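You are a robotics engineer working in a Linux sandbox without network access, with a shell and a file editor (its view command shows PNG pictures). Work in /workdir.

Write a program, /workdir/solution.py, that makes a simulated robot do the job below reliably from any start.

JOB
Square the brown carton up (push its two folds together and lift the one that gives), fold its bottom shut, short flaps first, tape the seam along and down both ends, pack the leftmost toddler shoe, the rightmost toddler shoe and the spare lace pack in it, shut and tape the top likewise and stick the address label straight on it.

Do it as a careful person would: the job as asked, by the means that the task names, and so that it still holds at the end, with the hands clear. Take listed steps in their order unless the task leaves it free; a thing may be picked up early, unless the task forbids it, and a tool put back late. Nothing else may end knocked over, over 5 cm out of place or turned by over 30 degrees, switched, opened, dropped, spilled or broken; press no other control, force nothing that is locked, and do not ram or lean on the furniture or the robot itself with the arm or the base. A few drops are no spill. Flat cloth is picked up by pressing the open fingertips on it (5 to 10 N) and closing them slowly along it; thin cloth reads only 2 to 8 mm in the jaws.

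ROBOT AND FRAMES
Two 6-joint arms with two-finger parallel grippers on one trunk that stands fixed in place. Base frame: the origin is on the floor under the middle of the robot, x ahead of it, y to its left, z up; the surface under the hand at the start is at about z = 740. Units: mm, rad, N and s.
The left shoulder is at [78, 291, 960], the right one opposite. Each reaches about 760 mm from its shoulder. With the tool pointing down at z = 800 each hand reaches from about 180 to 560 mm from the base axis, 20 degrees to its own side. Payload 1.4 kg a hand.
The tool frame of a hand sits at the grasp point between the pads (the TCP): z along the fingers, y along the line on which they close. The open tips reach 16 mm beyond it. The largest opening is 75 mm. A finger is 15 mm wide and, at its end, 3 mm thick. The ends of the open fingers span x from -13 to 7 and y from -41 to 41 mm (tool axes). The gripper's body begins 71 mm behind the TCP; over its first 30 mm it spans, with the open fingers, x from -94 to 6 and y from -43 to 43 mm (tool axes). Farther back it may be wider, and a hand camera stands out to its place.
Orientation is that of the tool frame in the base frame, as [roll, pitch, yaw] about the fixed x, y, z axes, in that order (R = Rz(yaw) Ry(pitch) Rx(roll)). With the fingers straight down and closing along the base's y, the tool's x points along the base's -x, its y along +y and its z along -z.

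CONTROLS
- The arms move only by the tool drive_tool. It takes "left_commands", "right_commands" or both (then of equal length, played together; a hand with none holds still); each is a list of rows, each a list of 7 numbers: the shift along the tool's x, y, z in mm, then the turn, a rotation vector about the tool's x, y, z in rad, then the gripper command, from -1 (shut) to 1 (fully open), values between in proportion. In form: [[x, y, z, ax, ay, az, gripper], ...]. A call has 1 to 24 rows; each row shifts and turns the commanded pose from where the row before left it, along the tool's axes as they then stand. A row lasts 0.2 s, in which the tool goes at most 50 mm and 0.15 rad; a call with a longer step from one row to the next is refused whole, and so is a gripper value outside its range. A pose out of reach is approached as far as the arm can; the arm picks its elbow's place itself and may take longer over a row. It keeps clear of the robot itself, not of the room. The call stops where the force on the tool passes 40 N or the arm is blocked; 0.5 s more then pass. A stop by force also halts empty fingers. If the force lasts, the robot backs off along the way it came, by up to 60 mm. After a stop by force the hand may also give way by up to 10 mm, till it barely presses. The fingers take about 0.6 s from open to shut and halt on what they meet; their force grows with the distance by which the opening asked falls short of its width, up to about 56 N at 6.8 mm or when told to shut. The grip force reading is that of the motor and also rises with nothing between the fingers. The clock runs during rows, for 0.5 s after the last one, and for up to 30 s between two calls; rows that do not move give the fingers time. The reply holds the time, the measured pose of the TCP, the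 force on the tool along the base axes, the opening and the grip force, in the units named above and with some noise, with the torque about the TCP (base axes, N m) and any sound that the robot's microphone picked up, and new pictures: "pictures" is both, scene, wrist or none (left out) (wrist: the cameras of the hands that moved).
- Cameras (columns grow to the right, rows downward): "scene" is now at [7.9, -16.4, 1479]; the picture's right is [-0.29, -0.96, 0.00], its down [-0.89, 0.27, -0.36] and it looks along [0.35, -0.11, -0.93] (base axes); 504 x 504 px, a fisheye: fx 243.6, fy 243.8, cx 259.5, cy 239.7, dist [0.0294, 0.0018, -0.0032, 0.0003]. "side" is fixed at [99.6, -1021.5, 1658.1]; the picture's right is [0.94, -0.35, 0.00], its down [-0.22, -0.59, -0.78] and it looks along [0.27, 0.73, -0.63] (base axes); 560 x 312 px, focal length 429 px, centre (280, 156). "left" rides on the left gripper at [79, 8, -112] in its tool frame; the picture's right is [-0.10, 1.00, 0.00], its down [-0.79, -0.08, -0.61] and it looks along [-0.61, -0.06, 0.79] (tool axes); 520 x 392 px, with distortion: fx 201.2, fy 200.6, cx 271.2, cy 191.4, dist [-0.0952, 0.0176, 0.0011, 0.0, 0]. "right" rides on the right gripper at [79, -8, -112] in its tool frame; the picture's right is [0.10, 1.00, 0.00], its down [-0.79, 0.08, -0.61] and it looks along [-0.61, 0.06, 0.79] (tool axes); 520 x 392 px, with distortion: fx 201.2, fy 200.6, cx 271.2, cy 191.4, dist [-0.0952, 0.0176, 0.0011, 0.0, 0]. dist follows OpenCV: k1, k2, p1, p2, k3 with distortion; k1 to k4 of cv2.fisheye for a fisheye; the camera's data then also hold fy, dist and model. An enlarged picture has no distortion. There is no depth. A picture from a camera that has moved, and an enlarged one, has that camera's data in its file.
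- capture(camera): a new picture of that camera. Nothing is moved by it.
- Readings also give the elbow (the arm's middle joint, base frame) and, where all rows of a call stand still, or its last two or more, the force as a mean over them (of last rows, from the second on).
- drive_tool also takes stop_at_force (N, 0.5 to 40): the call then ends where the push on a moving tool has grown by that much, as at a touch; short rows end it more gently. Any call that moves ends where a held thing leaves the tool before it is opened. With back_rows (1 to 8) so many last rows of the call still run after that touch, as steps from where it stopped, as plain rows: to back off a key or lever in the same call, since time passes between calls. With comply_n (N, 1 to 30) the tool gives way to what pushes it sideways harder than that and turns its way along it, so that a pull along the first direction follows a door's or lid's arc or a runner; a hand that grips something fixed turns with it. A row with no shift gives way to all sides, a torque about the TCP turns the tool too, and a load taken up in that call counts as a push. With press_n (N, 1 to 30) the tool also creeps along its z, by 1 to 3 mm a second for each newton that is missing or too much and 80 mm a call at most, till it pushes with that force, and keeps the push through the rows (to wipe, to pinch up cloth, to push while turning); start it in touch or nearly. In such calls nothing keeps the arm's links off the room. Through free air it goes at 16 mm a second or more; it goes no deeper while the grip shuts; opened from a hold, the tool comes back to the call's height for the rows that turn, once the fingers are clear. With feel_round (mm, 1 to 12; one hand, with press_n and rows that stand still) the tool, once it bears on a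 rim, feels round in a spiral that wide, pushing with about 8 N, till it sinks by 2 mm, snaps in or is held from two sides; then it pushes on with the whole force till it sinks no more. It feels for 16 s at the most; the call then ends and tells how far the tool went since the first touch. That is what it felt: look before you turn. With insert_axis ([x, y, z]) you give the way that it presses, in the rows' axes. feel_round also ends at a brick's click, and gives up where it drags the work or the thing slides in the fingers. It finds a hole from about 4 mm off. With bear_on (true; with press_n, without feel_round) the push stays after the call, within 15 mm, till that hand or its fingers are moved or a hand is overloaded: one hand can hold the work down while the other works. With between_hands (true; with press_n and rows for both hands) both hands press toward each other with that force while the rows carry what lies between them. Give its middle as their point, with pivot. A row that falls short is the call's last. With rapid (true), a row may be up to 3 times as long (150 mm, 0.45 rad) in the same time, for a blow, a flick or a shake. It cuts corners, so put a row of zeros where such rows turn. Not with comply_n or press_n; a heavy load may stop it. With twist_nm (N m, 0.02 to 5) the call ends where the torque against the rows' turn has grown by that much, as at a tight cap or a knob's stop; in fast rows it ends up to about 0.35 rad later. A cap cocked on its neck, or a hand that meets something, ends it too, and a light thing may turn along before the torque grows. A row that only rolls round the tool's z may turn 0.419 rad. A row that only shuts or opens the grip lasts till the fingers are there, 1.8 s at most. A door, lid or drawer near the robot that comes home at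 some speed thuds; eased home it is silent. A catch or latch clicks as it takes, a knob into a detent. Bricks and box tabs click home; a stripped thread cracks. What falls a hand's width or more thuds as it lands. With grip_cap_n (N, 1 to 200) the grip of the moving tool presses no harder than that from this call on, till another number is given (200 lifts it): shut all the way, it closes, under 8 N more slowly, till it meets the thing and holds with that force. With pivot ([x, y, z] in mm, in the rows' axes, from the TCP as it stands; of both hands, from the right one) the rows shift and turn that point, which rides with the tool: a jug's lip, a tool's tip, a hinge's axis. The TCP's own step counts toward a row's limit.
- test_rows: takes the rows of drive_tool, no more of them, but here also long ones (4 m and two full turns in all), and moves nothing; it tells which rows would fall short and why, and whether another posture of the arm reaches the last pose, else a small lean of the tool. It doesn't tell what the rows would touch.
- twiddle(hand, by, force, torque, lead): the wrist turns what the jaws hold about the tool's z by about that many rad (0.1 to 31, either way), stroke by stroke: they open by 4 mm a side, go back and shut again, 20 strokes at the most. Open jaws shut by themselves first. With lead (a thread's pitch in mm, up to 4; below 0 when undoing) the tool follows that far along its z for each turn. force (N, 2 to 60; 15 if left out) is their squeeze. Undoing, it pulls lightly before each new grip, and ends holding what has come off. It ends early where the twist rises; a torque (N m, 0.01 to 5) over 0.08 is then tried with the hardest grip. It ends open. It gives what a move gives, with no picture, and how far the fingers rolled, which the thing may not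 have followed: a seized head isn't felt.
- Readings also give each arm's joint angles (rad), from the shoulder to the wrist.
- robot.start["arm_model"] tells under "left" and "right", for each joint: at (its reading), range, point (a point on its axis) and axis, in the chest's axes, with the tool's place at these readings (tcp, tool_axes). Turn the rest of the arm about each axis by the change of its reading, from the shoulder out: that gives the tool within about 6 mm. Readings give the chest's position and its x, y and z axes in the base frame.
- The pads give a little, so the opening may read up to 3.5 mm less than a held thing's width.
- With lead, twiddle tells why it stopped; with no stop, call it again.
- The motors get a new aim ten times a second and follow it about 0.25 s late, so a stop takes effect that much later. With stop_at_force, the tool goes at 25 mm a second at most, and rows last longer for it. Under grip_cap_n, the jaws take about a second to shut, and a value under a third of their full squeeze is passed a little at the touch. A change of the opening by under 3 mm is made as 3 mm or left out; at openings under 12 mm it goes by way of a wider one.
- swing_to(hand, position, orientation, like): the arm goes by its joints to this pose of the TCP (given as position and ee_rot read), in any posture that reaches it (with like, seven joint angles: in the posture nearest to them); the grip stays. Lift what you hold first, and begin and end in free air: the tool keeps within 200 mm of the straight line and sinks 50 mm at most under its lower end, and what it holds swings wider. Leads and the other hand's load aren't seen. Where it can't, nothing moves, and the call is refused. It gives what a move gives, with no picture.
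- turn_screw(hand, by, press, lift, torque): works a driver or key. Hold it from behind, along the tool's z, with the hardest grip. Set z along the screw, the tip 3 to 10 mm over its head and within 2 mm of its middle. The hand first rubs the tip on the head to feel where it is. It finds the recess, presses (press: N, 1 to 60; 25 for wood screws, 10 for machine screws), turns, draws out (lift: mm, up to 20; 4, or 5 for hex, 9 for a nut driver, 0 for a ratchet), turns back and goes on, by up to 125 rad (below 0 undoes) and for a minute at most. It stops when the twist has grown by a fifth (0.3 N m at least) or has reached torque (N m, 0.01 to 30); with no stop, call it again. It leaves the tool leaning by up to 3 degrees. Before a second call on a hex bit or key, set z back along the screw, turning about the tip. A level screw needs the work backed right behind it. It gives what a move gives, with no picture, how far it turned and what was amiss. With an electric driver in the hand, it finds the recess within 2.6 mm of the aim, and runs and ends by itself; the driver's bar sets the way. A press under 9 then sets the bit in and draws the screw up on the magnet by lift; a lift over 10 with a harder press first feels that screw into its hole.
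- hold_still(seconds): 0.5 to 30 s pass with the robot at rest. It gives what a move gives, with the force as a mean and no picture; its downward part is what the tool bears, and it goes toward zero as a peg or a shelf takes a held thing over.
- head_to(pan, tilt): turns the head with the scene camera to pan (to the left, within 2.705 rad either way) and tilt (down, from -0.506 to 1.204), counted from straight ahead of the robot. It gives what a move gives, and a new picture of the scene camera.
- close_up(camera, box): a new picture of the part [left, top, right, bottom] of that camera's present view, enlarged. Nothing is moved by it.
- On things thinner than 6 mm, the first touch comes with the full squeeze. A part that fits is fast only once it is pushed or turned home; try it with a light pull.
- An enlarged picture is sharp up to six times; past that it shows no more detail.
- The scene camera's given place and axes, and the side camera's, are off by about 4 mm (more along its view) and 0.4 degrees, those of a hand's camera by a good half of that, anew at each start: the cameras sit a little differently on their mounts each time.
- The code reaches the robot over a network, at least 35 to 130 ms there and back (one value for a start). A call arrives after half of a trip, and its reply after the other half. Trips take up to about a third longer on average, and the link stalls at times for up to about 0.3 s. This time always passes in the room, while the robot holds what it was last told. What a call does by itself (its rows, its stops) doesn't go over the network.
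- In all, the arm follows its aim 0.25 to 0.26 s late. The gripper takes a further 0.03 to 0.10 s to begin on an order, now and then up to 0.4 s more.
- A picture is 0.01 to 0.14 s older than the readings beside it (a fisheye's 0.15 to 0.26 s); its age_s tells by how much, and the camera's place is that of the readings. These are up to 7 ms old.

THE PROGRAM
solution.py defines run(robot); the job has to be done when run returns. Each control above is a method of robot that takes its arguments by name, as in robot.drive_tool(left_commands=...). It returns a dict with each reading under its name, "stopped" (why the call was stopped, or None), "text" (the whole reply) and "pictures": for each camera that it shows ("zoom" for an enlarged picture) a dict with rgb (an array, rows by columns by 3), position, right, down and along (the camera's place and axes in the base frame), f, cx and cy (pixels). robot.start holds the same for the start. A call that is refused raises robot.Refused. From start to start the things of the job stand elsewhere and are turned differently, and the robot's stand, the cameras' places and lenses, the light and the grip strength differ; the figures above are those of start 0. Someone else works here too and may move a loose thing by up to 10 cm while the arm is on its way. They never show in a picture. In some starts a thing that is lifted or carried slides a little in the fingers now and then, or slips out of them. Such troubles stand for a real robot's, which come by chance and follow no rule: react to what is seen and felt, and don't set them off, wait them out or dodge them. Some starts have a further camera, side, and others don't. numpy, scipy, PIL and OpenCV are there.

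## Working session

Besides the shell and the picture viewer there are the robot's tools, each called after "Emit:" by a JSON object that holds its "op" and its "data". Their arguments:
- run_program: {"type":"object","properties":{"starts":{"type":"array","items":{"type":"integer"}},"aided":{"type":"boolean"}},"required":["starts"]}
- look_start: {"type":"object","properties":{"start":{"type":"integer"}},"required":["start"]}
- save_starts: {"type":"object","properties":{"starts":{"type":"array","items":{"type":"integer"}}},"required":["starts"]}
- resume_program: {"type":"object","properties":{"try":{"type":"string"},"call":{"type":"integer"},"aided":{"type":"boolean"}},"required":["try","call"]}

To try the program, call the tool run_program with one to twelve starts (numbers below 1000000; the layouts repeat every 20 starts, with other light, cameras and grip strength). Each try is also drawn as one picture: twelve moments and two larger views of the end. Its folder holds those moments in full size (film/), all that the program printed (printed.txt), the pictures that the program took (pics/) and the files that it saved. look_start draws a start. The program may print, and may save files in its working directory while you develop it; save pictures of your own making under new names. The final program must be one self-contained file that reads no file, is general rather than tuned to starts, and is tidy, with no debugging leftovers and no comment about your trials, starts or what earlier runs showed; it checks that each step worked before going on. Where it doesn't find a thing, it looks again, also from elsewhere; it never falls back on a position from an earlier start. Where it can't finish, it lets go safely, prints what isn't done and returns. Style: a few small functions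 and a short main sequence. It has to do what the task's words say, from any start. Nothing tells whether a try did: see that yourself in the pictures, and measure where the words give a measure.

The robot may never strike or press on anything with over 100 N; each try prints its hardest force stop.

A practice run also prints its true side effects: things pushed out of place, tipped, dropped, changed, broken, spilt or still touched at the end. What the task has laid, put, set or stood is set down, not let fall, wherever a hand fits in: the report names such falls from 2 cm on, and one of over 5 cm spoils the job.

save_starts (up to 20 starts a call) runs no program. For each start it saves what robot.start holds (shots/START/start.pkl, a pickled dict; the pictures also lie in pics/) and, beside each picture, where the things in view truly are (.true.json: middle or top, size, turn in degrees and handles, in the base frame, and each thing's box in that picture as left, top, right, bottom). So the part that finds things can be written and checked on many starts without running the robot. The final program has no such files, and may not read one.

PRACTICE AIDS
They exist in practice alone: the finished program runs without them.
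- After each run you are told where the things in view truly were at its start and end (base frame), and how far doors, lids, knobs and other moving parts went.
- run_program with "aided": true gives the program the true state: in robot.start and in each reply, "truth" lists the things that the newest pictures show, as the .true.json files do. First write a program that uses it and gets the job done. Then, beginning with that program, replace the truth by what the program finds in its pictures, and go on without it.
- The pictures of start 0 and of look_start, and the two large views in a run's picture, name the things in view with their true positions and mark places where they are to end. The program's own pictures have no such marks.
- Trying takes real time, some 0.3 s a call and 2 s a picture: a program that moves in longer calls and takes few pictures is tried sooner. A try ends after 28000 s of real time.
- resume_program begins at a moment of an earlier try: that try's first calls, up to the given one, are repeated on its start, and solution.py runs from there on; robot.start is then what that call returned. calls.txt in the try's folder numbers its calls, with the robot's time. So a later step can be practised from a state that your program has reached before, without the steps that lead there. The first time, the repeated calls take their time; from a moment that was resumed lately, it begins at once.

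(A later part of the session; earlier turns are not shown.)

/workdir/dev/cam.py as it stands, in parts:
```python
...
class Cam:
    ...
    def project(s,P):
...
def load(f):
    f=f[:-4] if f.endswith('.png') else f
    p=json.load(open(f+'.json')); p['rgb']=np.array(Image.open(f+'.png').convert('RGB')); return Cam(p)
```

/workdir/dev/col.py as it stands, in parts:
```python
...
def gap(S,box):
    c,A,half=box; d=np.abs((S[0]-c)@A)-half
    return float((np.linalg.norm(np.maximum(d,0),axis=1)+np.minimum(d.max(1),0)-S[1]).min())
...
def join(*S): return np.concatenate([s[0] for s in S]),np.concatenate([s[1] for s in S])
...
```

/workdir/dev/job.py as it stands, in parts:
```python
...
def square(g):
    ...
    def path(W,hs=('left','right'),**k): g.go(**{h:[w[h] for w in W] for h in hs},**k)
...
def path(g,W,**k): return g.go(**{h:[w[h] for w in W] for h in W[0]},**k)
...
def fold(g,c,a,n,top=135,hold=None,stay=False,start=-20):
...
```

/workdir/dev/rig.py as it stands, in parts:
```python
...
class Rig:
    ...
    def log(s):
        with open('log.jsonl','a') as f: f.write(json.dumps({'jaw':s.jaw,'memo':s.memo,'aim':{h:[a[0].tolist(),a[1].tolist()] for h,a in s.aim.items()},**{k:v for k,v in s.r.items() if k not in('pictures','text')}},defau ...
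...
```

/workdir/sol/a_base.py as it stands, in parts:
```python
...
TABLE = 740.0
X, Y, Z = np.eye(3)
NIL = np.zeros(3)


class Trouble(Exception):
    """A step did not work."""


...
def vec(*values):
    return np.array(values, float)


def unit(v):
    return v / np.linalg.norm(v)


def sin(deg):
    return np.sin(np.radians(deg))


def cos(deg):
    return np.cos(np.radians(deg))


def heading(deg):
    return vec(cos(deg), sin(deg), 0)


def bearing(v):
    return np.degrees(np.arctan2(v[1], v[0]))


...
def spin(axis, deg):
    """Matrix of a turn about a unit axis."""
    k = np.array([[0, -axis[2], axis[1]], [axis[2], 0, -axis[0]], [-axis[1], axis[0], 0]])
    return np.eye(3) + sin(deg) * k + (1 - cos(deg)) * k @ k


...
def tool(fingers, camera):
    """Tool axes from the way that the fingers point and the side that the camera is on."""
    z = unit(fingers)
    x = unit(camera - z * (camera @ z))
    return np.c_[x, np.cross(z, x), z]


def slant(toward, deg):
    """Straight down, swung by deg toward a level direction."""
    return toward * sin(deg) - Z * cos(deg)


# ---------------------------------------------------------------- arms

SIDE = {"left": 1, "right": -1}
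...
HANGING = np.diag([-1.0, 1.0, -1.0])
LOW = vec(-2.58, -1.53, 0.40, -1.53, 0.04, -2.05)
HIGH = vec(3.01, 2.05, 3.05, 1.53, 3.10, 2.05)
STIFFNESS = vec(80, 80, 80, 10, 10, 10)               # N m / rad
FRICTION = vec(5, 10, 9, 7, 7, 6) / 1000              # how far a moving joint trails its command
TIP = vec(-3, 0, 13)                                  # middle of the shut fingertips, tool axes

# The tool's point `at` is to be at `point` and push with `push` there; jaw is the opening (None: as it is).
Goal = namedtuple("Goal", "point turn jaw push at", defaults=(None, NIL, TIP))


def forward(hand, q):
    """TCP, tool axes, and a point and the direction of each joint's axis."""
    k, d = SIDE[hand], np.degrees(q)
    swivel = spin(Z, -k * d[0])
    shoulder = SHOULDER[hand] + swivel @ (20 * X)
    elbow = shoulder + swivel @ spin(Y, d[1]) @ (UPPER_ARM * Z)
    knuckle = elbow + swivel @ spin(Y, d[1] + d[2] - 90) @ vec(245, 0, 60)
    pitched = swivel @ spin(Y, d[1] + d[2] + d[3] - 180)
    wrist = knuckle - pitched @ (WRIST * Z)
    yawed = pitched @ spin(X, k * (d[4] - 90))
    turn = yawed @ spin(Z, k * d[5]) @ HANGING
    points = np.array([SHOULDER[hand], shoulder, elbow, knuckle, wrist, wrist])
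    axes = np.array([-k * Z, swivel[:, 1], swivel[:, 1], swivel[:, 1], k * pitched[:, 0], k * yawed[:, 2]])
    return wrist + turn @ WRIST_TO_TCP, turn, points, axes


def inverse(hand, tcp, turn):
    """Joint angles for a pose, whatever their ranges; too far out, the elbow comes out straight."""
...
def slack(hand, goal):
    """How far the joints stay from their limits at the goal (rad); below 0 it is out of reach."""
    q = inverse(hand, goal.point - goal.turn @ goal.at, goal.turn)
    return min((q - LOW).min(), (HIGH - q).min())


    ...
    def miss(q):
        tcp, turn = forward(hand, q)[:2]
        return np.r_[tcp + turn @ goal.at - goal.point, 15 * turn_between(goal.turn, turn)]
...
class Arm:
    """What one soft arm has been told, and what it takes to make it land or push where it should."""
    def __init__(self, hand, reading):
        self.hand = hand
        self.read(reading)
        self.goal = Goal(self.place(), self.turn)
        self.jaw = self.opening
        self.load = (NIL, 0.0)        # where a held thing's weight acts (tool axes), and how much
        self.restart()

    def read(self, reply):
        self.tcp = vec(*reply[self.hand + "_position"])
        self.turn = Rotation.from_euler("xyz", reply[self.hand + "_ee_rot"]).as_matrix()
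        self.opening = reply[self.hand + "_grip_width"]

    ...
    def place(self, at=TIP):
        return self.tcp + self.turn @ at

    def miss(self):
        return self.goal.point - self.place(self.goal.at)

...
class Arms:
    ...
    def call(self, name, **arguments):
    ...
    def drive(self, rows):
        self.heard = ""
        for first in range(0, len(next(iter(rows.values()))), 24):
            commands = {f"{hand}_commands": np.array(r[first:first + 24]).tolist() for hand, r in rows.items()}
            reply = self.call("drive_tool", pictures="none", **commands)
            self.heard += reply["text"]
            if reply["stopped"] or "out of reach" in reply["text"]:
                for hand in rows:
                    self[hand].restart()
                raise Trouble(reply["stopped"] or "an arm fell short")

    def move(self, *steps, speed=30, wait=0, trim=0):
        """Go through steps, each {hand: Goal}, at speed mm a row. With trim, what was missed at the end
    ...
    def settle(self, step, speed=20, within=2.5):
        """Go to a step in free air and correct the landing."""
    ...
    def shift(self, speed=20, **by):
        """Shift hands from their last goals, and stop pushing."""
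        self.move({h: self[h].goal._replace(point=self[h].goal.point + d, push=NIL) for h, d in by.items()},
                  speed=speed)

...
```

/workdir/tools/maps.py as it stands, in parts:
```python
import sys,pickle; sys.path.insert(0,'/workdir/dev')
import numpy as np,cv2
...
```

```bash
cd /workdir; python - <<'E'
s=open('sol/a_base.py').read()
s=s.replace('''# ---------------------------------------------------------------- arms
''','''class Frame:
    """An upright frame: its origin and the heading of its x axis."""

    def __init__(self, x, y, z, deg):
        self.origin, self.deg, self.turn = vec(x, y, z), deg, spin(Z, deg)

    def at(self, points):
        return self.origin + np.asarray(points) @ self.turn.T

    def local(self, points):
        return (points - self.origin) @ self.turn

    def toward(self, other, part):
        return Frame(*self.origin + (other.origin - self.origin) * part, self.deg + (other.deg - self.deg) * part)

    def apart(self, other):
        """About how far the corners of a carton go from one frame to the other."""
        return np.hypot(*(other.origin - self.origin)[:2]) + 2.5 * abs(other.deg - self.deg)

    def goal(self, point, turn, jaw=None, push=NIL, at=TIP):
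        return Goal(self.at(point), self.turn @ turn, jaw, self.turn @ push, at)


def grid(*axes):
    return np.stack(np.meshgrid(*axes, indexing="ij"), -1).reshape(-1, len(axes)).astype(float)


def patch(x0, x1, y0, y1, z=0):
    """Points all over a level rectangle."""
    return grid(np.linspace(x0, x1, 2 + int(x1 - x0) // 25), np.linspace(y0, y1, 2 + int(y1 - y0) // 25), [z])


# ---------------------------------------------------------------- arms
''')
s=s.replace('''NIL = np.zeros(3)
''','''NIL = np.zeros(3)
TIP = np.array([-3.0, 0.0, 13.0])    # middle of the shut fingertips, tool axes

# The tool's point `at` is to be at `point` and push with `push` there; jaw is the opening (None: as it is).
Goal = namedtuple("Goal", "point turn jaw push at", defaults=(None, NIL, TIP))
''')
s=s.replace('''TIP = vec(-3, 0, 13)                                  # middle of the shut fingertips, tool axes

# The tool's point `at` is to be at `point` and push with `push` there; jaw is the opening (None: as it is).
Goal = namedtuple("Goal", "point turn jaw push at", defaults=(None, NIL, TIP))


def forward''','''

def forward''')
open('sol/a_base.py','w').write(s)
E
cat > sol/c_flat.py <<'E'


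# ---------------------------------------------------------------- the flat carton

FOLD = 205                                   # from the flat carton's middle to either fold
FLAT = patch(-FOLD, FOLD, -136, 136)
FOLD_HANDS = np.r_[patch(-FOLD - 105, -FOLD, 0, 85), patch(FOLD, FOLD + 20, -20, 30)]
RISING = grid([-FOLD - 40, -FOLD, 190], [-136, 136], [0])


def rest_hands(arms):
    """Both hands up, and out of the head's view."""
    arms.move({h: Goal(arms[h].place() * [1, 1, 0] + Z * max(arms[h].place()[2], 930), arms[h].turn) for h in SIDE})
    arms.move({h: Goal(vec(235, 290 * k, 1030), tool(slant(X, 6), -X)) for h, k in SIDE.items()}, speed=45)


def squaring_goals(flat):
    return {"left": [fold_stop(flat, vec(-FOLD, 0, 0), 37), fold_stop(flat, vec(-FOLD + 70, 0, 100), 52),
                     pivot(Frame(*flat.at(vec(-20, 0, 200)), flat.deg))["left"]],
            "right": [flat.goal(vec(FOLD + 30, 0, 0), tool(-Z, -Y)), flat.goal(vec(75, 0, 185), tool(slant(X, -40), -Y))]}


def squaring_spot(eyes, flat):
    """The place nearest to the flat carton's where it can be squared up."""
    def cost(spot):
        room = min(eyes.room(spot.at(FLAT)) - 25, eyes.room(spot.at(FOLD_HANDS)) - 10, spot.at(RISING)[:, 0].min() - 180)
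        return flat.apart(spot) - 20 * min(room, 0)
    spots = [flat] + [Frame(x, y, TABLE, deg) for x, y, deg in grid(range(330, 470, 12), range(-300, -40, 12), range(-126, -47, 6))]
    return next(spot for spot in sorted(spots, key=cost)
                if all(slack(hand, goal) > 0.08 for hand, goals in squaring_goals(spot).items() for goal in goals))


def next_stroke(eyes, flat, spot):
    """One stretch of the way to a spot, clear of the things around."""
    def cost(end):
        room = min(eyes.room(flat.toward(end, part).at(FLAT)) for part in (0.35, 0.7, 1))
        return spot.apart(end) + 12 * max(0, 22 - room)
    ends = [Frame(*flat.origin + vec(x, y, 0), flat.deg + deg)
            for x, y, deg in grid(range(-30, 91, 15), range(-90, 91, 15), range(-30, 31, 6))]
    return min(ends + [flat.toward(spot, min(1, 150 / flat.apart(spot)))], key=cost)


def slide_flat(arms, flat, end):
    """Press a fingertip of each hand on the flat carton and take it along."""
    middle = flat.toward(end, 0.5)

    def tips(part, up, press=0, drag=0):
        step = {}
        for hand, k in SIDE.items():
            point = middle.local(middle.origin + vec(45, 100 * k, 12 + up))
            way = flat.toward(end, part + 0.1).at(point) - flat.toward(end, part - 0.1).at(point)
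            step[hand] = Goal(flat.toward(end, part).at(point), tool(slant(X, 12), -X), 0, drag * way / (np.linalg.norm(way) + 1) - Z * press)
        return step
    arms.move(tips(0, 90), speed=45)
    arms.settle(tips(0, 15))
    arms.move(tips(0, 0), tips(0, 0, 7), speed=6, wait=1)
    arms.move(*[tips(part, 0, 7, 3.5) for part in np.linspace(0.2, 1, 5)], speed=10, wait=2)
    arms.move(tips(1, 0), tips(1, 30), speed=10)


def lay_out(arms, eyes):
    """Bring the flat carton to where there is room to square it up."""
    for _ in range(9):
        rest_hands(arms)
        flat = eyes.flat()
        spot = squaring_spot(eyes, flat)
        if flat.apart(spot) < 22:
            return flat
        slide_flat(arms, flat, next_stroke(eyes, flat, spot))
    raise Trouble("the flat carton doesn't come free")


def fold_stop(flat, point, lean, push=NIL):
    """The left fingertip as a stop at the left fold."""
    return flat.goal(point, tool(slant(X, lean), -Y), 0, push, 16 * Z)


def square_up(arms, flat):
    """Push the folds together, lift the right one over its dead point and bend the creases well past square."""
    upright = tool(-Z, -Y)

    def folds(gap, up, push=0):
        return {"left": fold_stop(flat, vec(-FOLD + 7.5 - gap, 0, up - 1), 37, push * (X - Z / 4)),
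                "right": flat.goal(vec(FOLD - 2 + gap, 0, up + 14), upright, 0, -push * X, NIL)}
    arms.move(folds(25, 100), speed=45)
    arms.settle(folds(25, 15))
    arms.move(folds(25, 0), folds(0, 0), folds(0, 0, 8), speed=5, wait=2)
    stop, start = flat.local(arms.left.place(16 * Z)), flat.local(arms.right.tcp)

    def corner(deg, slid):
        return start + vec(170 * (cos(deg) - 1) + slid - 5, 0, 170 * sin(deg) - 2)

    def hold(deg, slid, push):
        return fold_stop(flat, stop + (vec(slid, 0, 6) if slid else 0), np.clip(deg - 60, 37, 52), push * X - Z * (0 if slid else 2))

    def lift(deg, slid, push, jaw=0):
        below = 14 + 0.3 * np.clip(deg - 25, 0, 30)
        point = corner(deg, slid) + vec(1 + 0.28 * below + jaw / 2, 0, 16 - below)
        return {"left": hold(deg, slid, push),
                "right": flat.goal(point, upright, jaw, -push * unit(corner(deg, 0) - stop - 13 * Z), NIL)}

    def fork(deg, push, out=0):
        turn = tool(slant(X, deg / 2 - 90), -Y)
        depth = 25 * cos(deg / 2) / sin(deg / 2) - 16 - out
        return {"right": flat.goal(corner(deg, 70) + turn[:, 2] * depth, turn, 50, turn[:, 2] * push, NIL)}
    arms.move(*[lift(deg, 0, push) for deg, push in ((3, 25), (8, 25), (15, 15), (25, 8), (40, 5), (60, 3), (80, 2))], speed=6)
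    arms.move(lift(80, 1, 1), lift(80, 70, 1), lift(90, 70, 1, 25), lift(100, 70, 1, 50), speed=10, wait=1)
    leaning = tool(slant(X, -40), -Y)
    arms.move({"right": flat.goal(corner(100, 70) + vec(6, 0, 6), leaning, 50, NIL, vec(0, 25, 16))}, speed=8, wait=1)
    arms.move(*[{**fork(deg, 2), "left": hold(deg, 70, 2)} for deg in (100, 113)], speed=8, wait=1)
    arms.shift(12, left=flat.turn @ vec(-90, 0, 140))
    arms.move(*[fork(deg, 3) for deg in (125, 135, 143)], speed=8, wait=2)
    arms.move(*[fork(deg, 0, out) for deg, out in ((130, 0), (115, 0), (100, 5), (90, 15), (90, 60))], speed=8)


def pivot(axis, push=0, half=123.5, lift=0.55):
    """Both fingertips on the end walls, on the frame's x axis: the carton can swing about it."""
    return {hand: axis.goal(vec(-k * (half + 2), 0, 0), spin(X, 15) @ tool(slant(k * X, 38), -Y), 0,
                            k * push * X + (lift * Z if push else NIL), 16 * Z) for hand, k in SIDE.items()}
E
cat > dev/harness.py <<'E'
"dev only: loads sol/*.py into one namespace, adds checkpoints and truth eyes"
import sys,glob,pickle,json,os,types
sys.path.insert(0,'/workdir/dev'); sys.path.insert(0,'/workdir/tools')
import numpy as np
np.set_printoptions(precision=1,suppress=True,linewidth=200)
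S=types.ModuleType('S'); sys.modules['S']=S
for f in sorted(glob.glob('/workdir/sol/*.py')): exec(compile(open(f).read(),f,'exec'),S.__dict__)
from S import *
import cv2
LAY=pickle.load(open('/workdir/looks/layouts.pkl','rb'))
def things(k):
    L=LAY[k]; fl=Frame(*L['flat'][0][:2],740,L['flat'][0][2]); R=[('shoe',s,(54,143,63)) for s in L['shoes']]+[('pack',L['pack'][0],(75,45,28))]
    R+=[('gun',L['gun'][0] if L['gun'] else (*fl.at(vec(365,177,0))[:2],fl.deg+180),(307,125,58))]
    l=L['label'][0]; R+=[('feeder',(*(vec(*l[:2],0)+27*heading(l[2]+90))[:2],l[2]),(120,118,75))]
    lf=[o for o in L['other'] if 'leaflet' in o[0]]
    if lf: R+=[('leaflet',lf[0][1],(420,193,265))]
    elif k in(0,2,4,5,7,8,11,17): R+=[('leaflet',(*fl.at(vec(0,429,0))[:2],fl.deg),(420,193,265))]
    return R
class Tap:
    "counts calls, keeps checkpoints"
    def __init__(s,robot): s.r=robot; s.start=robot.start; s.Refused=robot.Refused; s.n=0; s.last=robot.start; s.truth=robot.start.get('truth')
    def __getattr__(s,name):
        def f(**k):
            r=getattr(s.r,name)(**k); s.n+=1
            if 'left_position' in r: s.last=r
            if 'truth' in r: s.truth=r['truth']
            if name=='drive_tool':
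                x=[l for l in r['text'].split('\n') if l and not l.startswith(('time','left_','right_','chest','head pan','left joints','right joints'))]
                if x and 'rip' not in ''.join(x): print('   !',s.n,' '.join(x)[:150])
            return r
        return f
def key(r): return np.r_[r['time'],r['left_position'],r['right_position']]
class Dev:
    def __init__(s,robot,Eyes=None):
        s.tap=Tap(robot); s.arms=Arms(s.tap); s.eyes=(Eyes or TruthEyes)(s.arms); s.v={}
        if robot.start['time']>0:
            for f in sorted(glob.glob('/workdir/runs/*/ck_*.pkl'),key=os.path.getmtime)[::-1]:
                with open(f,'rb') as h:
                    k=pickle.load(h); d=key(robot.start)-k
                    if -.1<d[0]<9 and abs(d[1:]).max()<3:
                        s.tap.n,s.arms.left,s.arms.right,e,s.v=pickle.load(h); s.eyes.__dict__.update(e); print('resumed',f[9:]); break
            else: raise SystemExit('no checkpoint')
    def mark(s,name):
        with open(f'ck_{name}.pkl','wb') as h:
            pickle.dump(key(s.tap.last),h); pickle.dump((s.tap.n,s.arms.left,s.arms.right,{k:v for k,v in s.eyes.__dict__.items() if k!='arms'},s.v),h)
        print('== %s: call %d'%(name,s.tap.n))
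    def show(s,tag=''):
        print('  ',tag,*['| %s miss%s w%.0f'%(h[0],s.arms[h].miss().round().astype(int),s.arms[h].opening) for h in SIDE])
    def zoom(s,cam,P,half):
        from cam import Cam
        if cam=='side' and 'side' not in s.tap.start['pictures']: cam='scene'
        c=Cam(s.tap.start['pictures'][cam] if cam in s.tap.start['pictures'] and cam=='side' else s.tap.capture(camera=cam)['pictures'][cam])
        u,v=c.project(np.array(P,float)); H,W=c.rgb.shape[:2]; a=half;b=half*H/W
        u=np.clip(u,a,W-a);v=np.clip(v,b,H-b)
        return s.tap.close_up(camera=cam,box=[int(x) for x in(u-a,v-b,u+a,v+b)])
def show(F): return '(%.0f,%.0f,%.0f,%.0f)'%(*F.origin,F.deg)
class TruthEyes:
    def __init__(s,arms): s.arms=arms; s.k=None
    def layout(s,k):
        s.k=k; m=np.ones((300,400),'uint8')
        for n,p,sz in things(k):
            P=Frame(*p[:2],0,p[2]).at(np.array([(i*sz[0]/2,j*sz[1]/2,0) for i,j in((1,1),(1,-1),(-1,-1),(-1,1))]))
            cv2.fillPoly(m,[((P[:,1::-1]+[1000,200])/4).round().astype('int32')],0)
        s.map=4*(cv2.distanceTransform(m,cv2.DIST_L2,5)-cv2.distanceTransform(1-m,cv2.DIST_L2,5))
    def room(s,P): i=((P[:,:2]+[200,1000])/4).round().astype(int); return s.map[i[:,0],i[:,1]].min()
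    def truth(s):
        T=[]
        for cam in('scene','side'):
            try: T+=s.arms.robot.capture(camera=cam)['truth']
            except s.arms.robot.Refused: pass
        s.T=T; return {t['name']:t for t in T}
    def survey(s):
        s.arms.call('head_to',pan=0,tilt=1.1); f=s.flat()
        s.layout(int(np.argmin([f.apart(Frame(*L['flat'][0][:2],740,L['flat'][0][2])) for L in LAY])))
    def flat(s):
        T=s.truth(); w=T.get('brown carton right wall'); k=-120
        if not w: w=T['brown carton left wall']; k=120
        a=np.cross(Z,w['axis']); a*=-np.sign(a[1]); f=Frame(*(vec(*w['centre'])+k*a)[:2],740,bearing(a)); print('   flat',show(f)); return f
    def carton(s,guess=None):
        T=s.truth(); P={k:vec(*T[n]['centre']) for k,n in dict(l='brown carton left wall',r='brown carton right wall',b='brown carton back wall',f='brown carton').items() if n in T}
        c=(P['l']+P['r'])/2 if 'l' in P and 'r' in P else (P['b']+P['f'])/2
        a=unit(P['r']-c if 'r' in P else c-P['l']); F=Frame(*c,bearing(a))
        s.now={''.join(w[0] for w in n.split()[2:]):t['now'] for n,t in sorted(T.items()) if 'now' in t and 'carton' in n}
        print('   box',show(F),' '.join('%s=%.0f'%kv for kv in s.now.items())); return F
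E
cat > tools/t_spot.py <<'E'
import sys; sys.path.insert(0,'/workdir/dev')
from harness import *
import time
for k in range(20):
    e=TruthEyes(None); e.layout(k); f=Frame(*LAY[k]['flat'][0][:2],740,LAY[k]['flat'][0][2]); t=time.time(); out=[show(f)]
    for i in range(8):
        s=squaring_spot(e,f)
        if f.apart(s)<22: break
        g=next_stroke(e,f,s); out+=['%s r%.0f'%(show(g),min(e.room(f.toward(g,p).at(FLAT)) for p in(.25,.5,.75,1)))]; f=g
    print(k,*[o.replace(',740','') for o in out],'| %.0f %.0f %.0f'%(e.room(f.at(FLAT)),e.room(f.at(FOLD_HANDS)),f.at(RISING)[:,0].min()),'%.1fs'%(time.time()-t))
E
python tools/t_spot.py
```

```text
0 (283,-161,-126) (343,-191,-108) r17 (343,-191,-108) r20 (343,-191,-108) r20 (343,-191,-108) r20 (343,-191,-108) r20 (343,-191,-108) r20 (343,-191,-108) r20 (343,-191,-108) r20 | 20 -29 155 1.8s
1 (403,-198,-148) (373,-183,-130) r26 (343,-183,-124) r26 (313,-138,-100) r22 (330,-144,-90) r20 | 26 61 194 1.1s
2 (222,-242,-143) (312,-317,-137) r14 (297,-302,-137) r20 (282,-302,-131) r22 (282,-302,-131) r22 (282,-302,-131) r22 (282,-302,-131) r22 (282,-302,-131) r22 (282,-302,-131) r22 | 22 -28 55 1.9s
3 (387,-127,-102) (357,-97,-108) r20 (327,-97,-108) r22 (297,-97,-96) r25 (297,-97,-96) r26 (297,-97,-96) r26 (297,-97,-96) r26 (297,-97,-96) r26 (297,-97,-96) r26 | 26 9 142 1.9s
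4 (311,-192,-145) (296,-192,-115) r20 (296,-162,-91) r22 (330,-156,-90) r30 | 30 85 194 0.8s
5 (248,-277,-139) (248,-292,-109) r14 (248,-292,-109) r20 (248,-292,-109) r20 (248,-292,-109) r20 (248,-292,-109) r20 (248,-292,-109) r20 (248,-292,-109) r20 (248,-292,-109) r20 | 20 -8 58 2.0s
6 (306,-215,-107) (291,-230,-95) r22 (291,-230,-89) r21 (291,-230,-89) r21 (291,-230,-89) r21 (291,-230,-89) r21 (291,-230,-89) r21 (291,-230,-89) r21 (291,-230,-89) r21 | 21 24 151 1.9s
7 (319,-197,-135) (319,-212,-105) r17 (304,-197,-93) r22 (330,-204,-90) r20 | 20 42 194 0.9s
8 (280,-268,-149) (250,-238,-119) r17 (280,-253,-89) r17 (340,-268,-71) r18 (325,-268,-77) r23 (325,-268,-77) r23 (325,-268,-77) r23 (325,-268,-77) r23 (325,-268,-77) r23 | 23 77 138 1.9s
9 (284,-135,-142) (299,-135,-112) r26 (354,-132,-102) r25 | 30 44 181 0.6s
10 (357,-88,-102) (327,-13,-72) r-17 (297,-43,-78) r22 (327,-43,-72) r25 (327,-43,-72) r25 (327,-43,-72) r25 (327,-43,-72) r25 (327,-43,-72) r25 (327,-43,-72) r25 | 25 11 122 1.9s
11 (296,-233,-147) (266,-203,-117) r18 (281,-203,-87) r18 (342,-204,-84) r22 | 22 86 181 0.8s
12 (427,-199,-149) (397,-109,-167) r-9 (367,-109,-137) r26 (337,-94,-107) r20 (354,-96,-102) r50 | 58 48 181 1.1s
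13 (418,-59,-75) (388,-59,-69) r12 (358,-44,-93) r22 (358,-44,-93) r22 (358,-44,-93) r22 (358,-44,-93) r22 (358,-44,-93) r22 (358,-44,-93) r22 (358,-44,-93) r22 | 22 -28 212 1.9s
14 (386,-109,-96) (356,-94,-84) r4 | 11 -9 196 0.4s
15 (337,-126,-110) (307,-111,-86) r17 (322,-126,-86) r22 | 25 4 169 0.6s
16 (374,-184,-109) (344,-184,-115) r14 (344,-184,-109) r22 (344,-184,-109) r22 (344,-184,-109) r22 (344,-184,-109) r22 (344,-184,-109) r22 (344,-184,-109) r22 (344,-184,-109) r22 | 22 -29 153 2.0s
17 (450,-133,-103) (420,-133,-133) r9 (378,-180,-108) r46 | 47 13 190 0.6s
18 (384,-72,-80) (354,-57,-62) r18 (354,-72,-68) r21 (354,-72,-74) r25 (354,-72,-74) r25 (354,-72,-74) r25 (354,-72,-74) r25 (354,-72,-74) r25 (354,-72,-74) r25 | 25 6 156 1.9s
19 (437,-128,-120) (437,-113,-90) r-20 (402,-108,-90) r-6 | 4 -8 266 0.6s
```

```bash
cd /workdir; cat > /tmp/t.py <<'E'
import sys; sys.path.insert(0,'/workdir/dev')
from harness import *
for deg in(-120,-105,-90,-75,-60,-45):
    print('deg',deg)
    for x in(450,410,370,330):
        row=[]
        for y in range(-40,-321,-40):
            G=squaring_goals(Frame(x,y,740,deg)); s=[slack(h,g) for h in G for g in G[h]]
            row.append('%3d:%d'%(100*min(s),np.argmin(s)))
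        print(x,*row)
E
python /tmp/t.py
```

```text
deg -120
450 -27:1 -20:1 -15:0 -15:0 -15:0 -15:0 -15:0 -15:0
410 -27:1 -19:1 -15:0 -15:0 -15:0 -15:0 -15:0 -15:0
370 -11:1 -15:0 -15:0 -15:0 -15:0 -15:0 -15:0 -15:0
330  18:1  24:1  29:1  31:1  15:0 -15:0 -15:0 -15:0
deg -105
450  15:1  22:0  13:0 -15:0 -15:0 -15:0 -15:0 -15:0
410  40:1  50:1  59:1  59:4  47:4  29:0 -15:0 -15:0
370  57:1  62:1  62:1  60:4  49:4  37:4  26:4  10:2
330  60:3  59:3  62:3  60:4  47:4  36:4  25:4  15:4
deg -90
450  47:4  39:4  30:4  20:4   9:4  -2:4 -17:4 -41:4
410  58:4  49:4  39:4  29:4  18:4   7:4  -3:4 -16:4
370  64:1  56:4  46:4  35:4  24:4  14:4   3:4  -7:4
330  64:1  61:4  50:4  38:4  27:4  17:4   7:4  -2:4
deg -75
450   0:4  -6:4 -14:4 -25:4 -46:4 -50:4 -54:4 -57:4
410  21:4  14:4   6:4  -2:4 -12:4 -23:4 -37:4 -60:4
370  34:4  26:4  17:4   9:4   0:4  -9:4 -19:4 -31:4
330  43:0  35:4  26:4  17:4   7:4   0:4  -9:4 -19:4
deg -60
450 -36:4 -41:4 -46:4 -51:4 -55:4 -58:4 -61:4 -63:4
410 -37:4 -43:4 -48:4 -53:4 -57:4 -61:4 -64:4 -66:4
370  -2:4  -6:4 -12:4 -18:4 -25:4 -34:4 -45:4 -69:4
330   6:0   7:4   1:4  -4:4 -11:4 -18:4 -26:4 -36:4
deg -45
450 -47:4 -51:4 -55:4 -59:4 -62:4 -64:4 -66:4 -68:4
410 -48:4 -52:4 -57:4 -60:4 -64:4 -66:4 -69:4 -70:4
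370 -48:4 -54:4 -58:4 -62:4 -66:4 -69:4 -71:4 -73:4
330 -21:4 -21:4 -23:4 -27:4 -31:4 -36:4 -43:4 -52:4
```

```bash
cd /workdir; python - <<'E'
s=open('dev/harness.py').read()
s=s.replace("""            cv2.fillPoly(m""","""            if n=='gun': P=Frame(*p[:2],0,p[2]).at(np.c_[[(-153,-30),(-153,-5),(-20,-5),(-10,45),(35,63),(80,45),(95,0),(135,-20),(153,-45),(150,-62),(90,-62),(-20,-32)],np.zeros(12)])
            cv2.fillPoly(m""")
s=s.replace("def room(s,P): i=((P[:,:2]+[200,1000])/4).round().astype(int); return s.map[i[:,0],i[:,1]].min()","def room(s,P): i=((P[...,:2]+[200,1000])/4).round().astype(int); return s.map[i[...,0],i[...,1]].min(-1)")
open('dev/harness.py','w').write(s)
E
cat > /tmp/t.py <<'E'
import sys; sys.path.insert(0,'/workdir/dev')
from harness import *
sp=[Frame(x,y,TABLE,deg) for x,y,deg in grid(range(300,470,10),range(-330,-20,10),range(-126,-41,6))]
sl=np.array([[slack(h,g) for h,G in squaring_goals(s).items() for g in G] for s in sp]); ok=(sl[:,:4].min(1)>.05)&(sl[:,4]>-.3)
A=np.array([s.at(FLAT) for s in sp]); B=np.array([s.at(FOLD_HANDS[:-6]) for s in sp]); B2=np.array([s.at(FOLD_HANDS[-6:]) for s in sp]); C=np.array([s.at(RISING)[:,0].min() for s in sp])-165
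for k in range(20):
    e=TruthEyes(None); e.layout(k); R=np.c_[e.room(A),e.room(B),e.room(B2),C]; r=np.where(ok,R.min(1),-99); i=r.argmax()
    f=Frame(*LAY[k]['flat'][0][:2],740,LAY[k]['flat'][0][2]); d=np.array([f.apart(s) for s in sp]); j=(d-20*np.minimum(r,15)).argmin()
    print(k,show(f),'best',show(sp[i]),R[i],'%.2f'%sl[i,4],'near',show(sp[j]),R[j],'%.2f'%sl[j,4],round(d[j]))
E
python /tmp/t.py | sed 's/,740//g'
```

```text
0 (283,-161,-126) best (330,-220,-84) [21.6  5.6 20.   4.1] 0.15 near (330,-200,-84) [16.8  5.6 40.   4.1] 0.20 166
1 (403,-198,-148) best (350,-200,-90) [40.  49.6 48.8 49. ] 0.27 near (380,-200,-90) [20.  21.6 48.8 79. ] 0.24 168
2 (222,-242,-143) best (300,-300,-90) [-8.8  8.  42.4 -1. ] 0.05 near (300,-300,-90) [-8.8  8.  42.4 -1. ] 0.05 229
3 (387,-127,-102) best (370,-140,-78) [25.6 26.4 40.8 21. ] 0.19 near (380,-140,-78) [20.8 16.8 48.  31. ] 0.17 75
4 (311,-192,-145) best (330,-240,-90) [33.6 70.4 58.3 29. ] 0.18 near (320,-190,-90) [37.6 89.6 84.7 19. ] 0.31 147
5 (248,-277,-139) best (310,-330,-90) [ 5.6  8.8 57.6  9. ] -0.03 near (310,-330,-90) [ 5.6  8.8 57.6  9. ] -0.03 204
6 (306,-215,-107) best (330,-240,-84) [ 8.8  8.8 42.4  4.1] 0.10 near (310,-220,-90) [ 8.   4.  80.7  9. ] 0.23 49
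7 (319,-197,-135) best (340,-240,-90) [33.6 36.8 38.4 39. ] 0.17 near (320,-200,-90) [22.4 57.6 76.  19. ] 0.28 116
8 (280,-268,-149) best (320,-320,-90) [23.2 28.  58.3 19. ] -0.01 near (320,-270,-90) [20.  24.  99.1 19. ] 0.11 187
9 (284,-135,-142) best (360,-170,-90) [52.8 70.3 54.4 59. ] 0.34 near (320,-130,-90) [ 84.8 104.   84.   19. ] 0.48 166
10 (357,-88,-102) best (320,-80,-90) [22.4 21.6 16.  19. ] 0.63 near (320,-80,-90) [22.4 21.6 16.  19. ] 0.63 68
11 (296,-233,-147) best (330,-280,-90) [28.8 65.6 69.5 29. ] 0.08 near (320,-230,-90) [ 25.6  79.2 102.4  19. ] 0.21 166
12 (427,-199,-149) best (380,-70,-90) [ 70.4 132.  119.1  79. ] 0.57 near (410,-190,-108) [17.6 16.8 17.6 56.9] 0.56 122
13 (418,-59,-75) best (350,-140,-84) [16.8 16.  43.2 24.1] 0.33 near (350,-140,-84) [16.8 16.  43.2 24.1] 0.33 128
14 (386,-109,-96) best (320,-170,-90) [14.4 12.8 81.5 19. ] 0.37 near (320,-170,-90) [14.4 12.8 81.5 19. ] 0.37 105
15 (337,-126,-110) best (410,-160,-72) [30.4 32.  49.5 39.9] -0.10 near (320,-130,-90) [36.  20.  64.8 19. ] 0.48 67
16 (374,-184,-109) best (300,-220,-90) [ 5.6 12.  36.  -1. ] 0.24 near (300,-210,-90) [ 8.8  5.6 44.  -1. ] 0.26 126
17 (450,-133,-103) best (340,-220,-90) [ 40.8  48.8 127.1  39. ] 0.22 near (410,-200,-102) [ 20.   20.  107.9  72.5] 0.42 80
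18 (384,-72,-80) best (380,-130,-114) [ 12.   24.  115.9  13.5] 0.84 near (320,-130,-90) [11.2 20.  82.4 19. ] 0.48 111
19 (437,-128,-120) best (350,-170,-102) [ 4.   4.  56.8 12.5] 0.53 near (400,-170,-90) [ 4.  4.  4. 99.] 0.29 131
```

```bash
cd /workdir; cat > /tmp/t.py <<'E'
import sys; sys.path.insert(0,'/workdir/dev')
from harness import *
sp=[Frame(x,y,TABLE,-90) for x,y in grid(range(310,401,10),range(-330,-20,10))]
for k in range(20):
    e=TruthEyes(None); e.layout(k); f=Frame(*LAY[k]['flat'][0][:2],740,LAY[k]['flat'][0][2])
    def ev(s): return e.room(s.at(FLAT)),e.room(s.at(FOLD_HANDS)),min(e.room(f.toward(s,p).at(FLAT)) for p in np.linspace(.15,1,7))
    def cost(s): r=ev(s); return f.apart(s)+sum(max(0,20-x)**2 for x in r)/2+max(0,325-s.origin[0])**2/4
    s=min(sp,key=cost); print(k,show(f),show(s),np.round(ev(s)),round(e.room(f.at(FLAT))))
E
python /tmp/t.py | sed 's/,740//g'
```

```text
0 (283,-161,-126) (320,-240,-90) [20. -4. 20.] 50
1 (403,-198,-148) (380,-220,-90) [31. 22. 17.] 17
2 (222,-242,-143) (310,-300,-90) [-14.  -6. -17.] 48
3 (387,-127,-102) (320,-130,-90) [38. 20. 25.] 26
4 (311,-192,-145) (320,-230,-90) [40. 54. 17.] 46
5 (248,-277,-139) (310,-330,-90) [ 6.  9. -4.] 46
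6 (306,-215,-107) (310,-240,-90) [20.  4. 20.] 23
7 (319,-197,-135) (320,-210,-90) [28. 57. 18.] 50
8 (280,-268,-149) (320,-320,-90) [23. 28.  8.] 43
9 (284,-135,-142) (320,-130,-90) [85. 84. 23.] 30
10 (357,-88,-102) (320,-80,-90) [22. 16. 11.] 9
11 (296,-233,-147) (320,-290,-90) [23. 64. 13.] 48
12 (427,-199,-149) (380,-160,-90) [26. 58. 17.] 6
13 (418,-59,-75) (330,-130,-90) [16. 12. 16.] 4
14 (386,-109,-96) (320,-170,-90) [14. 13. 14.] 28
15 (337,-126,-110) (320,-130,-90) [36. 20. 36.] 48
16 (374,-184,-109) (310,-200,-90) [ 9. -9.  4.] 6
17 (450,-133,-103) (400,-210,-90) [21. 25. 21.] 44
18 (384,-72,-80) (310,-110,-90) [ 25.   4. -11.] 8
19 (437,-128,-120) (400,-150,-90) [21. -4. -4.] 26
```

```bash
cd /workdir; python - <<'E'
s=open('sol/c_flat.py').read()
a=s.index('def squaring_goals'); b=s.index('def slide_flat')
s=s[:a]+'''def squaring_spot(eyes, flat):
    """Where the flat carton, square to the robot, and the hands at its folds have room."""
    def cost(spot):
        rooms = (eyes.room(spot.at(FLAT)), eyes.room(spot.at(FOLD_HANDS)), spot.origin[0] - 302,
                 min(eyes.room(flat.toward(spot, part).at(FLAT)) for part in np.linspace(0.15, 1, 7)))
        return flat.apart(spot) + sum(max(0, 20 - room)**2 for room in rooms) / 2
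    return min((Frame(x, y, TABLE, -90) for x, y in grid(range(312, 401, 8), range(-330, -60, 8))), key=cost)


'''+s[b:]
a=s.index('def lay_out'); b=s.index('def fold_stop')
s=s[:a]+'''def lay_out(arms, eyes):
    """Bring the flat carton to where there is room to square it up."""
    spot = squaring_spot(eyes, eyes.flat())
    for _ in range(7):
        flat = eyes.flat()
        if flat.apart(spot) < 20 and flat.at(FLAT)[:, 0].min() > 168:
            return flat
        slide_flat(arms, flat, flat.toward(spot, 1 / np.ceil(flat.apart(spot) / 130)))
        rest_hands(arms)
    raise Trouble("the flat carton doesn't come free")


'''+s[b:]
s=s.replace("RISING = grid([-FOLD - 40, -FOLD, 190], [-136, 136], [0])\n","")
open('sol/c_flat.py','w').write(s)
E
cat > solution.py <<'E'
import sys; sys.path.insert(0,'/workdir/dev')
from harness import *
def run(robot):
    d=Dev(robot); arms,eyes=d.arms,d.eyes
    rest_hands(arms); eyes.survey(); flat=eyes.flat(); spot=squaring_spot(eyes,flat); print(show(spot))
    flat=lay_out(arms,eyes); d.mark('laid')
    square_up(arms,flat); rest_hands(arms); eyes.carton(); d.mark('square')
E
```

```text
(no output)
```

Emit:
{"op": "run_program", "data": {"starts": [8], "aided": true}}

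```text
start 8: the program crashed; ended at 0 s after 1 calls; force stops 0; side effects: none; picture: runs/049_start8/film.png
truly, at the start (base frame, mm): toddler shoe middle [606.0, -82.0, 771.0], turned -146.0 degrees; brown carton inside top [330.0, -186.0, 828.0], turned -149.0 degrees; toddler shoe middle [529.0, -128.0, 771.0], turned -152.0 degrees; spare lace pack middle [454.0, -3.0, 754.0], turned -85.0 degrees; address label middle [647.0, -244.0, 815.0], turned -149.0 degrees; brown carton back wall middle [208.0, -313.0, 752.0], turned to 178.0 degrees (shut 90.0, open 0.0); brown carton left wall middle [383.0, -206.0, 749.0], turned to 2.0 degrees (shut 90.0, open 0.0); brown carton front top flap middle [402.0, -304.0, 742.0], turned to 0.0 degrees (shut 90.0, open 0.0); brown carton front bottom flap middle [304.0, -144.0, 742.0], turned to 0.0 degrees (shut 90.0, open 0.0); brown carton back top flap middle [257.0, -393.0, 752.0], turned to 0.0 degrees (shut 90.0, open 0.0); brown carton back bottom flap middle [160.0, -233.0, 752.0], turned to 0.0 degrees (shut 90.0, open 0.0); brown carton left top flap middle [430.0, -283.0, 749.0], turned to 0.0 degrees (shut 90.0, open 0.0); brown carton left bottom flap middle [337.0, -129.0, 749.0], turned to 0.0 degrees (shut 90.0, open 0.0); label feeder middle [660.0, -266.0, 777.0], turned -149.0 degrees; carton leaflet middle [504.0, -634.0, 873.0], turned -149.0 degrees; red tape gun middle [59.0, -609.0, 769.0], turned 31.0 degrees
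truly, at the end (base frame, mm): toddler shoe middle [606.0, -82.0, 771.0], turned -146.0 degrees; brown carton inside top [330.0, -186.0, 828.0], turned -149.0 degrees; toddler shoe middle [529.0, -128.0, 771.0], turned -152.0 degrees; spare lace pack middle [454.0, -3.0, 754.0], turned -85.0 degrees; address label middle [647.0, -244.0, 815.0], turned -149.0 degrees; brown carton back wall middle [208.0, -313.0, 752.0], turned to 178.0 degrees (shut 90.0, open 0.0); brown carton left wall middle [383.0, -206.0, 749.0], turned to 2.0 degrees (shut 90.0, open 0.0); brown carton front top flap middle [402.0, -304.0, 742.0], turned to 0.0 degrees (shut 90.0, open 0.0); brown carton front bottom flap middle [304.0, -144.0, 742.0], turned to 0.0 degrees (shut 90.0, open 0.0); brown carton back top flap middle [257.0, -393.0, 752.0], turned to 0.0 degrees (shut 90.0, open 0.0); brown carton back bottom flap middle [160.0, -233.0, 752.0], turned to 0.0 degrees (shut 90.0, open 0.0); brown carton left top flap middle [430.0, -283.0, 749.0], turned to 0.0 degrees (shut 90.0, open 0.0); brown carton left bottom flap middle [337.0, -129.0, 749.0], turned to 0.0 degrees (shut 90.0, open 0.0); label feeder middle [660.0, -266.0, 777.0], turned -149.0 degrees; carton leaflet middle [504.0, -634.0, 873.0], turned -149.0 degrees; red tape gun middle [59.0, -609.0, 769.0], turned 31.0 degrees
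truly, parts that move: brown carton back wall turns from 90 (shut) to 0 (open) degrees: 178 at the start, 178 to 178 on the way, 178 at the end; brown carton left wall turns from 90 (shut) to 0 (open) degrees: 2 at the start, 2 to 2 on the way, 2 at the end; brown carton front top flap turns from 90 (shut) to 0 (open) degrees: 0 at the start, 0 to 0 on the way, 0 at the end; brown carton front bottom flap turns from 90 (shut) to 0 (open) degrees: 0 at the start, 0 to 0 on the way, 0 at the end; brown carton back top flap turns from 90 (shut) to 0 (open) degrees: 0 at the start, 0 to 0 on the way, 0 at the end; brown carton back bottom flap turns from 90 (shut) to 0 (open) degrees: 0 at the start, 0 to 0 on the way, 0 at the end; brown carton left top flap turns from 90 (shut) to 0 (open) degrees: 0 at the start, 0 to 0 on the way, 0 at the end; brown carton left bottom flap turns from 90 (shut) to 0 (open) degrees: 0 at the start, 0 to 0 on the way, 0 at the end
Traceback (most recent call last):
  File "/workdir/sol/a_base.py", line 237, in call
    reply = getattr(self.robot, name)(**arguments)
  File "/workdir/dev/harness.py", line 24, in f
    r=getattr(s.r,name)(**k); s.n+=1
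Refused: 1.0026666666666664 is not a number from -1 to 1

During handling of the above exception, another exception occurred:

Traceback (most recent call last):
  File "solution.py", line 5, in run
    rest_hands(arms); eyes.survey(); flat=eyes.flat(); spot=squaring_spot(eyes,flat); print(show(spot))
    ~~~~~~~~~~^^^^^^
  File "/workdir/sol/c_flat.py", line 12, in rest_hands
    arms.move({h: Goal(arms[h].place() * [1, 1, 0] + Z * max(arms[h].place()[2], 930), arms[h].turn) for h in SIDE})
    ~~~~~~~~~^^^^^^^^^^^^^^^^^^^^^^^^^^^^^^^^^^^^^^^^^^^^^^^^^^^^^^^^^^^^^^^^^^^^^^^^^^^^^^^^^^^^^^^^^^^^^^^^^^^^^^^
  File "/workdir/sol/a_base.py", line 278, in move
    self.drive(rows)
    ~~~~~~~~~~^^^^^^
  File "/workdir/sol/a_base.py", line 249, in drive
    reply = self.call("drive_tool", pictures="none", **commands)
  File "/workdir/sol/a_base.py", line 239, in call
    raise Trouble(f"{name} was refused: {refusal}")
S.Trouble: drive_tool was refused: 1.0026666666666664 is not a number from -1 to 1
```

```bash
cd /workdir; sed -i 's/self.jaw = self.opening$/self.jaw = np.clip(self.opening, 0, 75)/' sol/a_base.py
cat > dev/mock.py <<'E'
"ideal robot: records every Goal passed to Arm.aim and checks sphere clearances"
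from harness import *
import col
NEED=np.full(64,30.); NEED[55:60]=(40,45,65,65,55)
class Refused(Exception): pass
class Mock:
    Refused=Refused
    def __init__(s):
        s.P={h:(vec(295,157*k,1000),HANGING.copy()) for h,k in SIDE.items()}; s.jaw={h:75. for h in SIDE}; s.n=0; s.rows=0; s.log=[]; s.start=s.reply()
    def reply(s):
        r=dict(time=0,text='',stopped=None,pictures={})
        for h,(p,R) in s.P.items(): r.update({h+'_position':p.tolist(),h+'_ee_rot':Rotation.from_matrix(R).as_euler('xyz').tolist(),h+'_grip_width':s.jaw[h]})
        return r
    def head_to(s,**k): return s.reply()
    def drive_tool(s,pictures=None,**k):
        s.n+=1; C={h:k[h+'_commands'] for h in SIDE if h+'_commands' in k}; n=len(next(iter(C.values()))); s.rows+=n
        for i in range(n):
            for h,c in C.items():
                r=np.array(c[i]); p,R=s.P[h]; assert np.linalg.norm(r[:3])<=50 and np.linalg.norm(r[3:6])<=.15 and abs(r[6])<=1,r
                s.P[h]=(p+R@r[:3],R@Rotation.from_rotvec(r[3:6]).as_matrix()); s.jaw[h]=(r[6]+1)*37.5
            s.log.append((s.n,dict(s.P),dict(s.jaw)))
        return s.reply()
def balls(h,p,R,o):
    B=col.balls(o); P=p+B[:,:3]@R.T; J=forward(h,inverse(h,p,R))[2]; t=np.linspace(0,1,6)[:,None]
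    return np.r_[P,J[1]+(J[2]-J[1])*t,J[2]+(J[3]-J[2])*t,[(J[3]+J[4])/2]],np.r_[B[:,3],[42]*6,[40]*6,35]
def stiff():
    "goals land exactly"
    S.STIFFNESS[:]=1e9; S.FRICTION[:]=0; Arm.learn=lambda *a,**k:None
def report(m,boxes=(),tag='',quiet=False):
    W={}
    def low(k,v,n):
        if v<W.get(k,(999,))[0]: W[k]=(v,n)
    for n,P,J in m.log:
        B={h:balls(h,*P[h],J[h]) for h in SIDE}; L=B['left']
        low('hands',col.apart((L[0],L[1]+NEED[-len(L[1]):]),B['right']),n)
        for h in SIDE:
            q=inverse(h,*P[h]); low('q'+h[0],100*min((q-LOW).min(),(HIGH-q).min()),n)
            low('mast',col.apart(B[h],col.MAST)-35,n); low('plate',col.gap((B[h][0][:-13],B[h][1][:-13]),col.PLATE),n)
            for name,p,sz in boxes: low(name,col.gap(B[h],(vec(*p[:2],740+sz[2]/2),spin(Z,p[2]),np.array(sz)/2)),n)
    if not quiet: print(tag,' '.join('%s %d@%d'%(k,*v) for k,v in W.items() if v[0]<25),'| calls',m.n,'rows',m.rows)
    m.log=[]; return W
E
cat > /tmp/t.py <<'E'
import sys; sys.path.insert(0,'/workdir/dev')
from mock import *
stiff()
for k in (0,2,5,8,10,13,16,18,19):
    m=Mock(); arms=Arms(m); e=TruthEyes(None); e.layout(k); f=Frame(*LAY[k]['flat'][0][:2],740,LAY[k]['flat'][0][2]); rest_hands(arms); s=squaring_spot(e,f)
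    while f.apart(s)>1:
        g=f.toward(s,1/np.ceil(f.apart(s)/130)); slide_flat(arms,f,g); rest_hands(arms); f=g
    T=[t for t in things(k) if t[0]!='leaflet']
    report(m,T,'%d drag'%k); square_up(arms,f); rest_hands(arms); report(m,T,'   square')
E
python /tmp/t.py
```

```text
0 drag ql 7@15 plate 23@5 qr 7@2 | calls 16 rows 119
   square ql 7@30 shoe -5@19 gun -24@18 qr 6@28 | calls 30 rows 294
2 drag ql 6@10 plate -22@5 qr 7@9 | calls 16 rows 132
   square ql 7@30 shoe -10@22 qr 7@28 | calls 30 rows 309
5 drag ql 6@11 plate -17@5 qr 7@9 | calls 16 rows 134
   square ql 7@30 shoe 0@22 qr 6@27 | calls 30 rows 313
8 drag ql 6@3 plate 9@5 qr 7@2 | calls 16 rows 133
   square ql 7@30 qr 6@29 | calls 30 rows 311
10 drag ql 7@9 qr 7@9 | calls 9 rows 57
   square ql 7@23 shoe 2@18 gun -8@12 qr 7@23 | calls 23 rows 228
13 drag ql 7@2 feeder 24@5 qr 7@2 | calls 16 rows 112
   square ql 7@30 shoe -2@19 qr 7@30 | calls 30 rows 283
16 drag ql 7@8 qr 7@2 | calls 9 rows 64
   square ql 7@23 shoe -14@12 pack 16@12 gun 11@12 qr 7@23 | calls 23 rows 238
18 drag ql 7@9 qr 7@2 | calls 9 rows 63
   square ql 7@23 shoe -3@12 gun 9@12 qr 7@23 | calls 23 rows 235
19 drag ql 7@8 qr 7@9 | calls 9 rows 62
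   square ql 7@23 shoe -8@13 pack 11@12 gun -28@12 qr 7@23 | calls 23 rows 235
```

```bash
cd /workdir; sed -i 's/vec(45, 100 \* k, 12 + up)/vec(60, 95 * k, 12 + up)/; s/tool(slant(X, 12), -X), 0, drag/tool(slant(X, 4), -X), 0, drag/' sol/c_flat.py; python /tmp/t.py | grep drag
```

```text
0 drag ql 7@8 qr 7@2 | calls 16 rows 115
2 drag ql 7@8 plate -6@5 qr 7@16 | calls 16 rows 131
5 drag ql 6@11 plate 16@5 qr 7@2 | calls 16 rows 133
8 drag ql 6@10 qr 7@2 | calls 16 rows 133
10 drag ql 7@2 qr 7@2 | calls 9 rows 58
13 drag ql 7@15 feeder 17@5 qr 7@9 | calls 16 rows 114
16 drag ql 7@8 qr 7@9 | calls 9 rows 63
18 drag ql 7@9 qr 7@2 | calls 9 rows 64
19 drag ql 7@3 qr 7@2 | calls 9 rows 62
```

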